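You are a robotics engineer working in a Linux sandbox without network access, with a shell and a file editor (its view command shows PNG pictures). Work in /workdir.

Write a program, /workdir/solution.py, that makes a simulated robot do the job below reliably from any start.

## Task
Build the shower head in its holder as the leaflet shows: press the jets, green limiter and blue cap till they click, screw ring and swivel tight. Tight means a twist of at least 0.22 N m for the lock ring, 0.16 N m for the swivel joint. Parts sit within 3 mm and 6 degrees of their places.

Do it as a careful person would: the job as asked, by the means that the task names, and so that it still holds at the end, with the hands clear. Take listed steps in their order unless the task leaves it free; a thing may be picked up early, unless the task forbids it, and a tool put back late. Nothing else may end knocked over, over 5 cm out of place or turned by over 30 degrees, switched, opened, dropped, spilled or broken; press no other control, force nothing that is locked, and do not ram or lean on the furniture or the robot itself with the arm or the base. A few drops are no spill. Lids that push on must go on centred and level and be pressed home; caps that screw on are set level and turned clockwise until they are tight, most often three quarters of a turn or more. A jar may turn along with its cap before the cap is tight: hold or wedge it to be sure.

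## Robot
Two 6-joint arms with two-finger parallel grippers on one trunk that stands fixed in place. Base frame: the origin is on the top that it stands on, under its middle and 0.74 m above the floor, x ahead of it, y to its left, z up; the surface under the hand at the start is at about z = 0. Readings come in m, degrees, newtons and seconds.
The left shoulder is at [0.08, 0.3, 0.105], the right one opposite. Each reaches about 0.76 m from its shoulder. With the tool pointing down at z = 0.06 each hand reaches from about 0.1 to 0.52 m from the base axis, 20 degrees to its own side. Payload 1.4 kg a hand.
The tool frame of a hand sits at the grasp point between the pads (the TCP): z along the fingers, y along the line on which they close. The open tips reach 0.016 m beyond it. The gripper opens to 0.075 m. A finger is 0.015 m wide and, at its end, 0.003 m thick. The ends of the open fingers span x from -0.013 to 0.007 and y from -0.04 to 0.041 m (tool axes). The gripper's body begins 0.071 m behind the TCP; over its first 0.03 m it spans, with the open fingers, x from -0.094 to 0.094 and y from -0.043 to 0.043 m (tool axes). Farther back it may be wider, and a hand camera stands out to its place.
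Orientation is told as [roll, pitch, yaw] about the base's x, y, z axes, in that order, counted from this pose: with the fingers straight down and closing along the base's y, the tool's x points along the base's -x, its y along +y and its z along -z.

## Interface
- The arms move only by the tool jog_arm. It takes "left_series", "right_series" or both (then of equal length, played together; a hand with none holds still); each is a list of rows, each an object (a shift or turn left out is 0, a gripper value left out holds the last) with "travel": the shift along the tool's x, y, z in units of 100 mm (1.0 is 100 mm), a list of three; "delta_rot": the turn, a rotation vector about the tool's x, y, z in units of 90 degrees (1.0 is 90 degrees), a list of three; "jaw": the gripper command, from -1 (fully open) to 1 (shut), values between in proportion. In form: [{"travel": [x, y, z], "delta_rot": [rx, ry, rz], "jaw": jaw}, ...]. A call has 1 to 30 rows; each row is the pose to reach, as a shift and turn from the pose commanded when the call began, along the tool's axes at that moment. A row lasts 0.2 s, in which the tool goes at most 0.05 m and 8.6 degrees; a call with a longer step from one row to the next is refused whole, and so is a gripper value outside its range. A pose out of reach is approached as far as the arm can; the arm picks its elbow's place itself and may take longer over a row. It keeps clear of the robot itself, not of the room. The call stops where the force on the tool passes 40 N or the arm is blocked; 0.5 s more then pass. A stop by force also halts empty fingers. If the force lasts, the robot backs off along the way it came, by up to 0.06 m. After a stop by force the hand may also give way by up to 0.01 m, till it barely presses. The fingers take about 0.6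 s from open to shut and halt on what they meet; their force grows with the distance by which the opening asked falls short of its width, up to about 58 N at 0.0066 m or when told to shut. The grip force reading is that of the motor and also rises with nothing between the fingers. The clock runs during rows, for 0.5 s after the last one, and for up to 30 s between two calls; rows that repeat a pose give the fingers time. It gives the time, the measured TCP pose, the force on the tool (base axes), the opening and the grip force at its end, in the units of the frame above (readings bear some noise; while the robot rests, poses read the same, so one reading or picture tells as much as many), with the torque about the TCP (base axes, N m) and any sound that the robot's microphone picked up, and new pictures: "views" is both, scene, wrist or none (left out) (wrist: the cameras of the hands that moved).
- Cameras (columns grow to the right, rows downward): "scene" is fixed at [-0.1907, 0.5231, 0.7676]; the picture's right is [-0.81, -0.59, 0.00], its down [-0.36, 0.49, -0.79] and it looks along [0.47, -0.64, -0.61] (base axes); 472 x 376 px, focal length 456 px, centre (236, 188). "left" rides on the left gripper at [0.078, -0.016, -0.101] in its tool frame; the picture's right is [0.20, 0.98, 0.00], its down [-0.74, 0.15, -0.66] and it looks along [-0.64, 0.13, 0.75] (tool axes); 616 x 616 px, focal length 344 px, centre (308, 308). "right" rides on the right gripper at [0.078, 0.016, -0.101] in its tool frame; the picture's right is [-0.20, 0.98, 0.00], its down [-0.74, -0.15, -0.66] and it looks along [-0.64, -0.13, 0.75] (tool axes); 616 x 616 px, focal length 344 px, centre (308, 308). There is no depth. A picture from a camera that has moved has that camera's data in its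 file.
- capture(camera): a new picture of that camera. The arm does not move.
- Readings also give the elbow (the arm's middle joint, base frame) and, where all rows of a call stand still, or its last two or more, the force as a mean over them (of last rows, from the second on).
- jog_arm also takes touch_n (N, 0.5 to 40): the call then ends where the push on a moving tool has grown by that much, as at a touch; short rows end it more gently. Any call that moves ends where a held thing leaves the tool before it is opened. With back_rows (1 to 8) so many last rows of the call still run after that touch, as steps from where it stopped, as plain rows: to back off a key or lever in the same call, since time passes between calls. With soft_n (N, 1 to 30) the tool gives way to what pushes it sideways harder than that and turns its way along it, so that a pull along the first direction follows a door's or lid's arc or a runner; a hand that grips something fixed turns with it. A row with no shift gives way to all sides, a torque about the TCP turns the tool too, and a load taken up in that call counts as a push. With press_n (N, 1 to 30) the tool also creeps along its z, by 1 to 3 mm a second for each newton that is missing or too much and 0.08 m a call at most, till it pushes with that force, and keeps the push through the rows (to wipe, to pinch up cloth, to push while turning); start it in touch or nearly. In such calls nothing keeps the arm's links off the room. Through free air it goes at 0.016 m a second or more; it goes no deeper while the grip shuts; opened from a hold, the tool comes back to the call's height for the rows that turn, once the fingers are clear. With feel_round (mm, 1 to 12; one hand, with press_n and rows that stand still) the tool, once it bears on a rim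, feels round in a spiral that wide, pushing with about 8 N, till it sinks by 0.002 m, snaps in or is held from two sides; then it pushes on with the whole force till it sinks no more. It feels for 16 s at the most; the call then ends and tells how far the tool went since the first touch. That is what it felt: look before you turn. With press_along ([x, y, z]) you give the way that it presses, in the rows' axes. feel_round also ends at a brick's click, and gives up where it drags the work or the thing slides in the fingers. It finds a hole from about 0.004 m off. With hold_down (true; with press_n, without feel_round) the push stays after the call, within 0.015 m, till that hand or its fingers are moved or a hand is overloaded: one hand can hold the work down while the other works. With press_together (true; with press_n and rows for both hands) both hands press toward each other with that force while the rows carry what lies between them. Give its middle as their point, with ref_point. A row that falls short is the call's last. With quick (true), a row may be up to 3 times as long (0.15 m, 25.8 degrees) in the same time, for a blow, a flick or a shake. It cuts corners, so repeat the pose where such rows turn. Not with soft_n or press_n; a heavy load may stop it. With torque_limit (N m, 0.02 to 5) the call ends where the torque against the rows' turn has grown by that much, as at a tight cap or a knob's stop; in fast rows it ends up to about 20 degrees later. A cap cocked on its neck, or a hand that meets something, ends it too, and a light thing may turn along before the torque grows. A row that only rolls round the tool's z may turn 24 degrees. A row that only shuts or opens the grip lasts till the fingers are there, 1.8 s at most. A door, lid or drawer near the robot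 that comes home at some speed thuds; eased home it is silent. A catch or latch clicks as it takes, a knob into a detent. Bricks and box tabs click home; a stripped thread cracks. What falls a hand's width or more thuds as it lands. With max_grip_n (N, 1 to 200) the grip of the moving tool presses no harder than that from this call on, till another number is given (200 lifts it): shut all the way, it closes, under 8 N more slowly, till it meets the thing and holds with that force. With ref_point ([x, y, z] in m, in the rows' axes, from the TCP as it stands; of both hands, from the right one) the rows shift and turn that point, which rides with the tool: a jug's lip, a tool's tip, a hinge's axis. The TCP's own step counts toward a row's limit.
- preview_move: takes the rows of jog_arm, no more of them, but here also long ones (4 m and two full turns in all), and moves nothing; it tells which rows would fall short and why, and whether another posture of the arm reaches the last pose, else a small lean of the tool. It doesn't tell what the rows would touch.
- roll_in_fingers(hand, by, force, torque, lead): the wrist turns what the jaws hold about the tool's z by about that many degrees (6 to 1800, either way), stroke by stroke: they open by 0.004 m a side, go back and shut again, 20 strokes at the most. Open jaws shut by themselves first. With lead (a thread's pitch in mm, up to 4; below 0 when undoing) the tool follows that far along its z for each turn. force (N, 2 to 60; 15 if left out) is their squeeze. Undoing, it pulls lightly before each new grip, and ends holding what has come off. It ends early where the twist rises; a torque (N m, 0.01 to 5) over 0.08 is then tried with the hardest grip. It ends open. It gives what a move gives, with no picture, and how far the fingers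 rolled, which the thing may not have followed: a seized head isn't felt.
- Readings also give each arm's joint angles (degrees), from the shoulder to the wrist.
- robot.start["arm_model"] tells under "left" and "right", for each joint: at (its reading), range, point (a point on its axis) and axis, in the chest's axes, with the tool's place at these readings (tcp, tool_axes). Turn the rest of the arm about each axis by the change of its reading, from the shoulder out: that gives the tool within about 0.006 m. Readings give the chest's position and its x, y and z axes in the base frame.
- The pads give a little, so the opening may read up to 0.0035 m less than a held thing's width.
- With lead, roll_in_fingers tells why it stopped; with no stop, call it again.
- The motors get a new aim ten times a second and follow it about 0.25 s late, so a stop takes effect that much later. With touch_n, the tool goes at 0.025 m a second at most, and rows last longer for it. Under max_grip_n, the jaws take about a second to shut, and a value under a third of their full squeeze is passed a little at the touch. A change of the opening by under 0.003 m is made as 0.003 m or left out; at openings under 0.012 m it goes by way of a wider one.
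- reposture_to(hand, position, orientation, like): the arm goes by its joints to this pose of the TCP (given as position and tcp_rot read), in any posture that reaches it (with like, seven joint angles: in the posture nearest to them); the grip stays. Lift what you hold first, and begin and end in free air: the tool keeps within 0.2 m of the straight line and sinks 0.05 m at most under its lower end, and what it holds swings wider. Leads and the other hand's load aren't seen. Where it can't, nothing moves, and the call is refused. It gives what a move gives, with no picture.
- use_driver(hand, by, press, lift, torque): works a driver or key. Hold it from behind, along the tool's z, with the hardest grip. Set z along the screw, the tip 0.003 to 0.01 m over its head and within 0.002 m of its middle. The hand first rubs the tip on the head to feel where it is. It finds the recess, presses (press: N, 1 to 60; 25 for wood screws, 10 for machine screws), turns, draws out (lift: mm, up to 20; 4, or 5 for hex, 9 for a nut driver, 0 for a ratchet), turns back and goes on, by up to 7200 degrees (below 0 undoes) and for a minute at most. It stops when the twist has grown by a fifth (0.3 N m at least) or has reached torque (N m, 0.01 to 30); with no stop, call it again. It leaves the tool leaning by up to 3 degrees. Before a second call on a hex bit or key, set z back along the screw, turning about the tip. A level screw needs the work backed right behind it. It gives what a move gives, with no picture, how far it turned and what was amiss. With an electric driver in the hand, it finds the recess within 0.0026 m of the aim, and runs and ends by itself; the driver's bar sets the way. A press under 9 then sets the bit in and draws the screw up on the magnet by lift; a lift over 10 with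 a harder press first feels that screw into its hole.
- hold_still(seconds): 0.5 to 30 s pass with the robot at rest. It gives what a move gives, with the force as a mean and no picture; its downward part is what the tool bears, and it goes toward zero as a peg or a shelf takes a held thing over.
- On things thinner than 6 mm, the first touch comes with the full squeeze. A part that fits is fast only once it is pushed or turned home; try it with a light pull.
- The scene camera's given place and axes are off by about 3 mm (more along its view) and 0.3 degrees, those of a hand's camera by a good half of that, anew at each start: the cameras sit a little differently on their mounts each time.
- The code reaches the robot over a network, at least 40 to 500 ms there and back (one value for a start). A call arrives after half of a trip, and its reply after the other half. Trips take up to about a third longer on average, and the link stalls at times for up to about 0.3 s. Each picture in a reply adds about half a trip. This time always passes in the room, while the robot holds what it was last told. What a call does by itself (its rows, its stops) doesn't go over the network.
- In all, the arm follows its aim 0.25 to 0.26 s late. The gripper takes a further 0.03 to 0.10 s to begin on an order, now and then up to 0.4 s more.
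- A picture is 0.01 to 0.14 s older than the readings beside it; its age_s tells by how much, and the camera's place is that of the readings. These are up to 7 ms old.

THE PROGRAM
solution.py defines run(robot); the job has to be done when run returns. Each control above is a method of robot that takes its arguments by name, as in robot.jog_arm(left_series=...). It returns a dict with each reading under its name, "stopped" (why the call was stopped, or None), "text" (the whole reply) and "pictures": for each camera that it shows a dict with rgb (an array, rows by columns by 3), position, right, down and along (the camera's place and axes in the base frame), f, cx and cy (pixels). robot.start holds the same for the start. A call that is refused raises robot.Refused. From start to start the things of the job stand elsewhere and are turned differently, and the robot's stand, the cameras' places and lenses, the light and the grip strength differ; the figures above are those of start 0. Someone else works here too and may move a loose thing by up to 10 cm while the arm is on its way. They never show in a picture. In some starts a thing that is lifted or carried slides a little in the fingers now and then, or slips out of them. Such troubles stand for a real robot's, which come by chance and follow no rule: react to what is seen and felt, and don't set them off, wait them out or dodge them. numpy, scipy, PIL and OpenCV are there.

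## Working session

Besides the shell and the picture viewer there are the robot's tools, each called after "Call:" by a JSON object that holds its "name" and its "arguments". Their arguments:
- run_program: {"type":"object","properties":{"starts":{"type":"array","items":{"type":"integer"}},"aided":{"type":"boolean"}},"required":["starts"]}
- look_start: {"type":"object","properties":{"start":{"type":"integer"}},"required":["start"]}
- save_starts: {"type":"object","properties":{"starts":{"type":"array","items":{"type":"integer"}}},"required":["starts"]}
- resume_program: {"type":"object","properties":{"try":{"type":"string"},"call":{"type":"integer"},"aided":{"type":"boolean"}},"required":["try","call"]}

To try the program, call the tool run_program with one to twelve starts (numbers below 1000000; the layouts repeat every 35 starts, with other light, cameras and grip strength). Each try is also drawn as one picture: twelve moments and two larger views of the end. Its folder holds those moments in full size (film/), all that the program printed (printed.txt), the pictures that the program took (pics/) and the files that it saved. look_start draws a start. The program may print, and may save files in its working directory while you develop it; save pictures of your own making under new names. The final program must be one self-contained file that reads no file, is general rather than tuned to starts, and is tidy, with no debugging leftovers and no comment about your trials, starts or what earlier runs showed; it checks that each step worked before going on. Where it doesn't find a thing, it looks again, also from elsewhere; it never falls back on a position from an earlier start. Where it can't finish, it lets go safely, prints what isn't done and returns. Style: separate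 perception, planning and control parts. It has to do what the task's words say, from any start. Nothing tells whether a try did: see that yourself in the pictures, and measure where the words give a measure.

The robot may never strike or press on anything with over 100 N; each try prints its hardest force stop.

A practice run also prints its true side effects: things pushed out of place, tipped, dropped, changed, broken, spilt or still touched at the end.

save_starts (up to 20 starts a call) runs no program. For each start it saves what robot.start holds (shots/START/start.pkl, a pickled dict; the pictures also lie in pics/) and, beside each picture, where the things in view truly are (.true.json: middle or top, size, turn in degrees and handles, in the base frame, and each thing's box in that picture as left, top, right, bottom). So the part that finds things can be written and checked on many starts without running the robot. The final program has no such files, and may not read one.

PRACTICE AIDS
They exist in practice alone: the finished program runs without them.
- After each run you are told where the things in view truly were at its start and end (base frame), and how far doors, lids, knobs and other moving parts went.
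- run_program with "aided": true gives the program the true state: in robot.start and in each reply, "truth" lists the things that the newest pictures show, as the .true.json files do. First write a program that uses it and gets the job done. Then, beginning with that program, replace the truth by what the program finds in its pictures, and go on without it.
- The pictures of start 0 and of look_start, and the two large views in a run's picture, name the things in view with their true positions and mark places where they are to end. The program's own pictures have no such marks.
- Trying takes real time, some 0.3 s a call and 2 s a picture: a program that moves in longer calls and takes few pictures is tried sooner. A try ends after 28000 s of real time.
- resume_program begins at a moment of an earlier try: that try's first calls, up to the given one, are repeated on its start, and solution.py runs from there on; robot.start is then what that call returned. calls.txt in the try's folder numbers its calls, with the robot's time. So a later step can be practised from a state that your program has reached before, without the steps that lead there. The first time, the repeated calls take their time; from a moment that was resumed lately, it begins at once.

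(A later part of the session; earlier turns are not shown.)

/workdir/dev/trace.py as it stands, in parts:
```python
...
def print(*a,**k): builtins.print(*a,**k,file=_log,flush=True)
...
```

View /workdir/tmp/b.png

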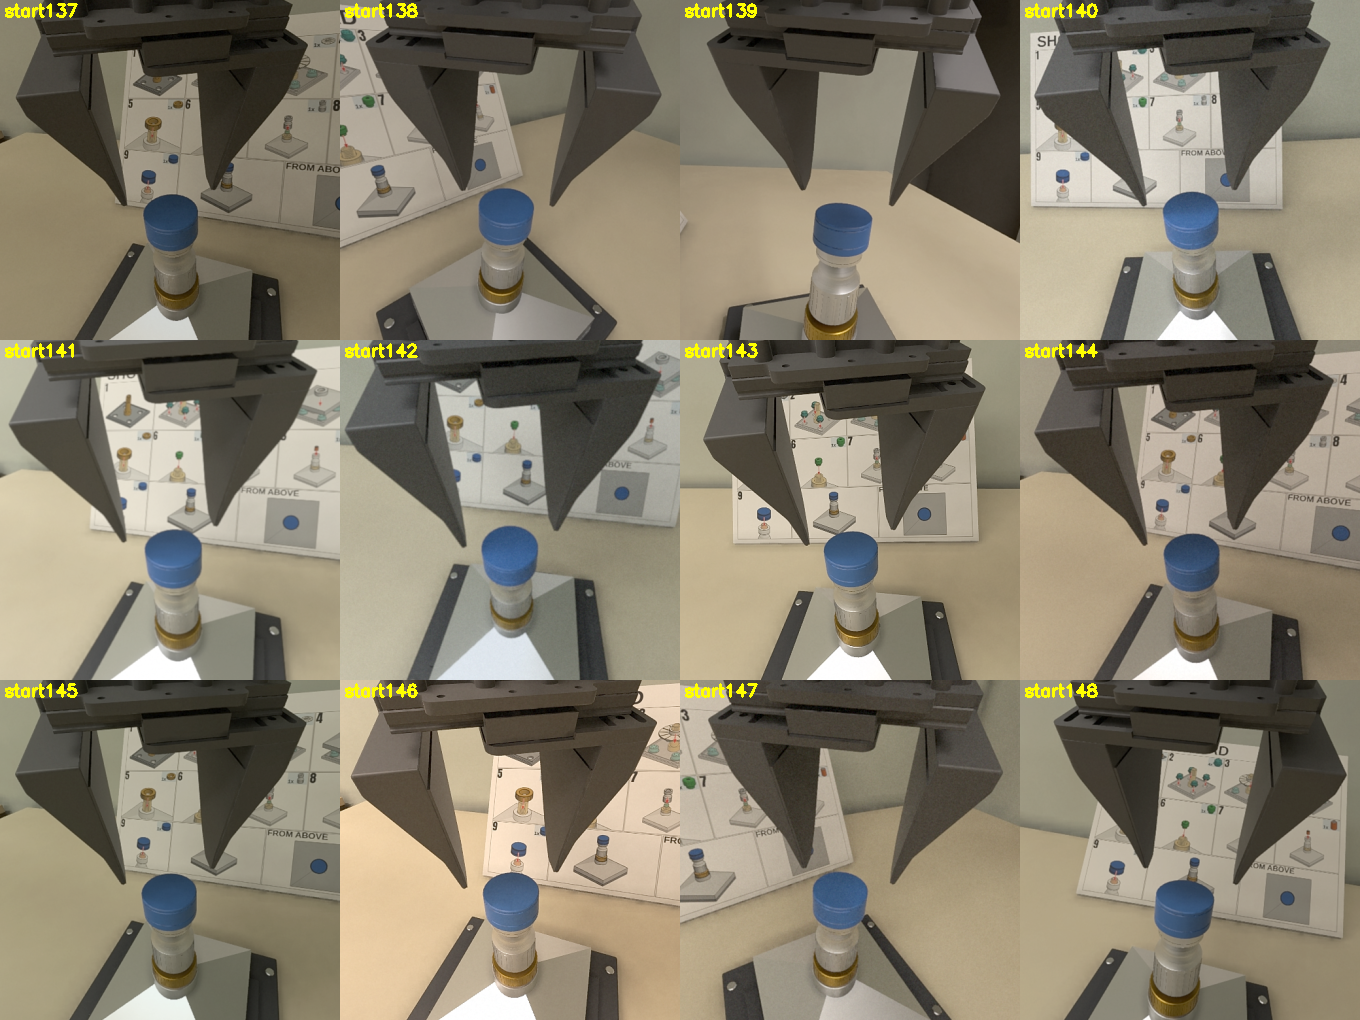

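View /workdir/tmp/a.png

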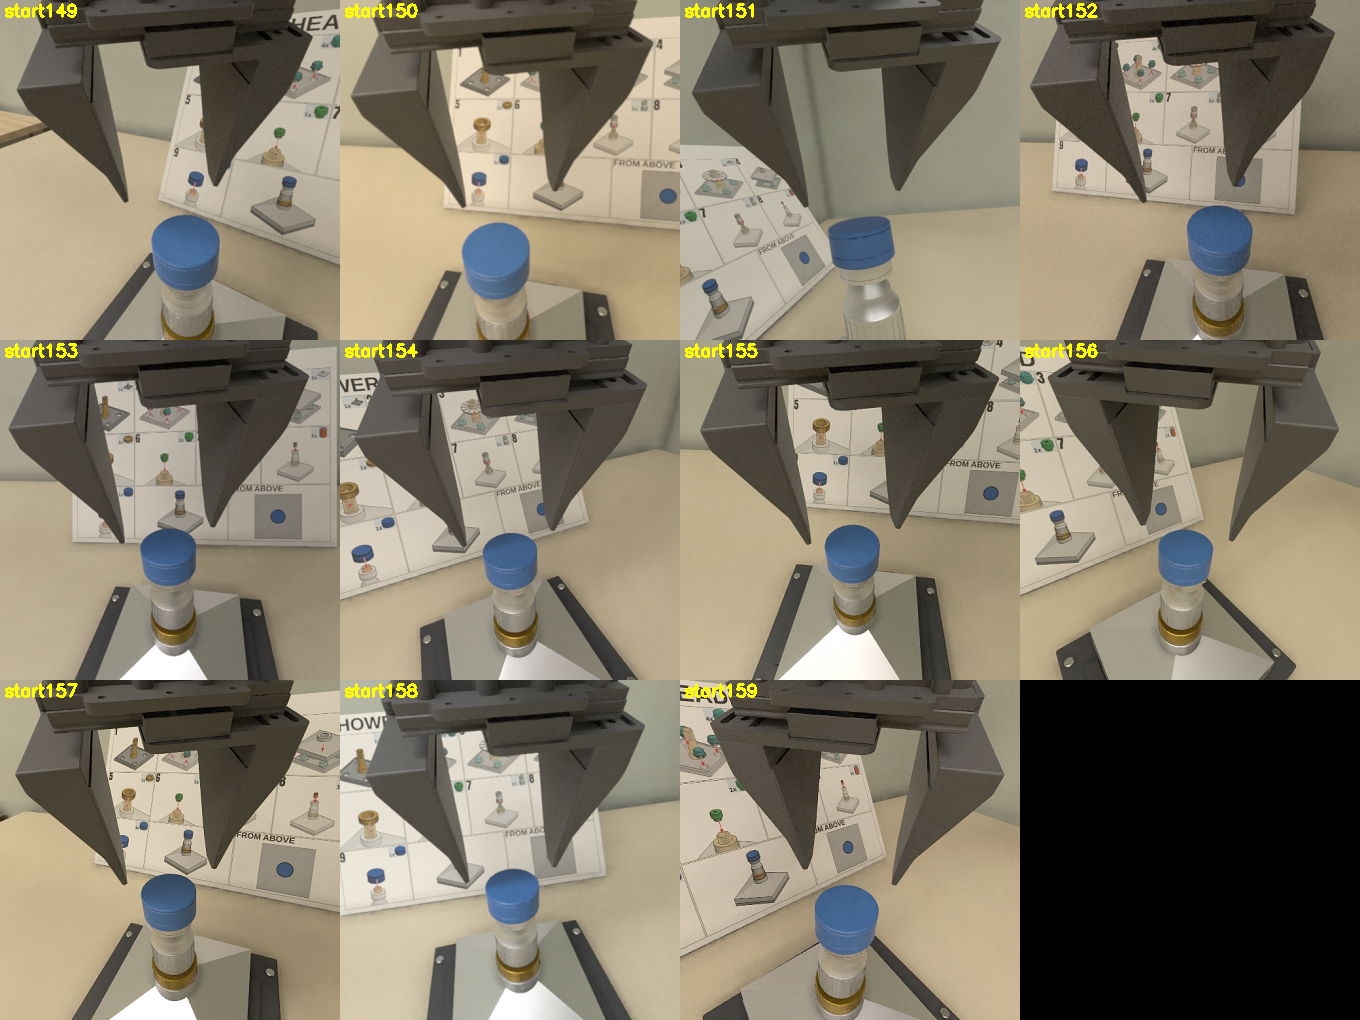

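```bash
cd /workdir && cmp solution.py runs/063_start159/solution.py && cmp solution.py runs/061_start125/solution.py && echo same; awk 'length>120' solution.py | wc -l; grep -n "^import\|^from\|print(" solution.py; grep -nE "\bopen\(|pickle|json|truth|imread|imwrite|np\.load|sleep" solution.py; echo "--- comments"; grep -nE "^\s*#|  # " solution.py | grep -v "====" | cut -c1-150; python3 - <<'EOF'
import ast,re,collections
s=open('/workdir/solution.py').read(); t=ast.parse(s); w=collections.Counter(re.findall(r'\w+',s))
names=[n.name for n in ast.walk(t) if isinstance(n,(ast.FunctionDef,ast.ClassDef))]+[x.id for n in t.body if isinstance(n,ast.Assign) for g in n.targets for x in ast.walk(g) if isinstance(x,ast.Name)]
print('unused:',[n for n in names if w[n]<2 and not n.startswith('__')])
EOF
grep -c "slipped" runs/06[123]_*/printed.txt | grep -v ":0"; grep -l "Trying again" runs/06[123]_*/printed.txt | wc -l
```

```text
same
0
6:import contextlib
7:import itertools
8:import math
9:import re
10:from collections import namedtuple
12:import cv2
13:import numpy as np
14:from scipy.spatial import ConvexHull
2585:                print(f"Trying again: {trouble}.")
2607:        print("The shower head is built.")
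2609:        print(f"Giving up: {trouble}. Not done: {', '.join(step.kind.name for step in job.to_do)}.")
--- comments
36:# A fit or a plan that breaks down numerically is handled like any other step that didn't work out.
41:# Geometry
213:# Models: the shapes of the holder, the parts and the fingers (given in mm)
216:# Points on edges, each with the edge's direction and the way out of the surface.
217:# contrast: +1 if the outside is brighter, -1 if darker, 0 if it can be either.
218:# rim: the point counts only where it lies on the body's outline.
329:# The holder is bolted to the bench, and its x points to the leaflet and the wall behind that.
443:# The steps of the leaflet. Heights are those of the part's foot over the bench: at mouth it meets the rim
444:# that it has to pass, it drops freely down to free, and it is fast at home. guide is what it is lined up with.
445:# fixing is "rest", "snap" or "screw"; twist is what a screwed part must bear, in N m.
466:# Perception: pictures, and fitting the models' edges to them
577:# pose: body to camera; quality: the share of edge points that agree; information: from the picture alone.
649:# Perception: where a hand and its camera truly are
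762:# Perception: finding the holder, the leaflet and the parts
1115:# Planning: free space and routes through it
1132:# The stand as it is, and as the robot takes it when it keeps its arms clear of itself.
1272:# Planning: views, grasps and places to set things down
1281:# A way to hold a part: its pose in the tool's frame, its width between the pads, and its tilt to the fingers.
1283:# A way to take a part: with which hold, at which pose of the tool, and how easy that is.
1285:# A way to drag a part: the pose of the tool with its shut fingertips at the part, and the shift to give it.
1287:# A way to put a part in: its yaw, how far it can be turned clockwise from there, and how easy that is.
1425:    # ---- views
1479:    # ---- grasps
1580:    # ---- setting down
1647:    # ---- dragging
1685:# Control: one arm
1688:# What a hand holds, with its pose in the tool's frame and its width between the pads.
1883:# Control: looking, taking and setting down
2132:# Control: putting a part in
2135:FRICTION_TWIST = 0.23  # N m: the most that the joints' friction adds to the twist that is read
2167:    # ---- looking
2231:    # ---- putting in
2309:    # ---- making fast
2416:# Control: the whole job
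unused: []
runs/061_start131/printed.txt:3
runs/062_start138/printed.txt:1
runs/062_start141/printed.txt:1
runs/062_start144/printed.txt:2
runs/063_start149/printed.txt:1
runs/063_start150/printed.txt:1
runs/063_start159/printed.txt:1
16
```

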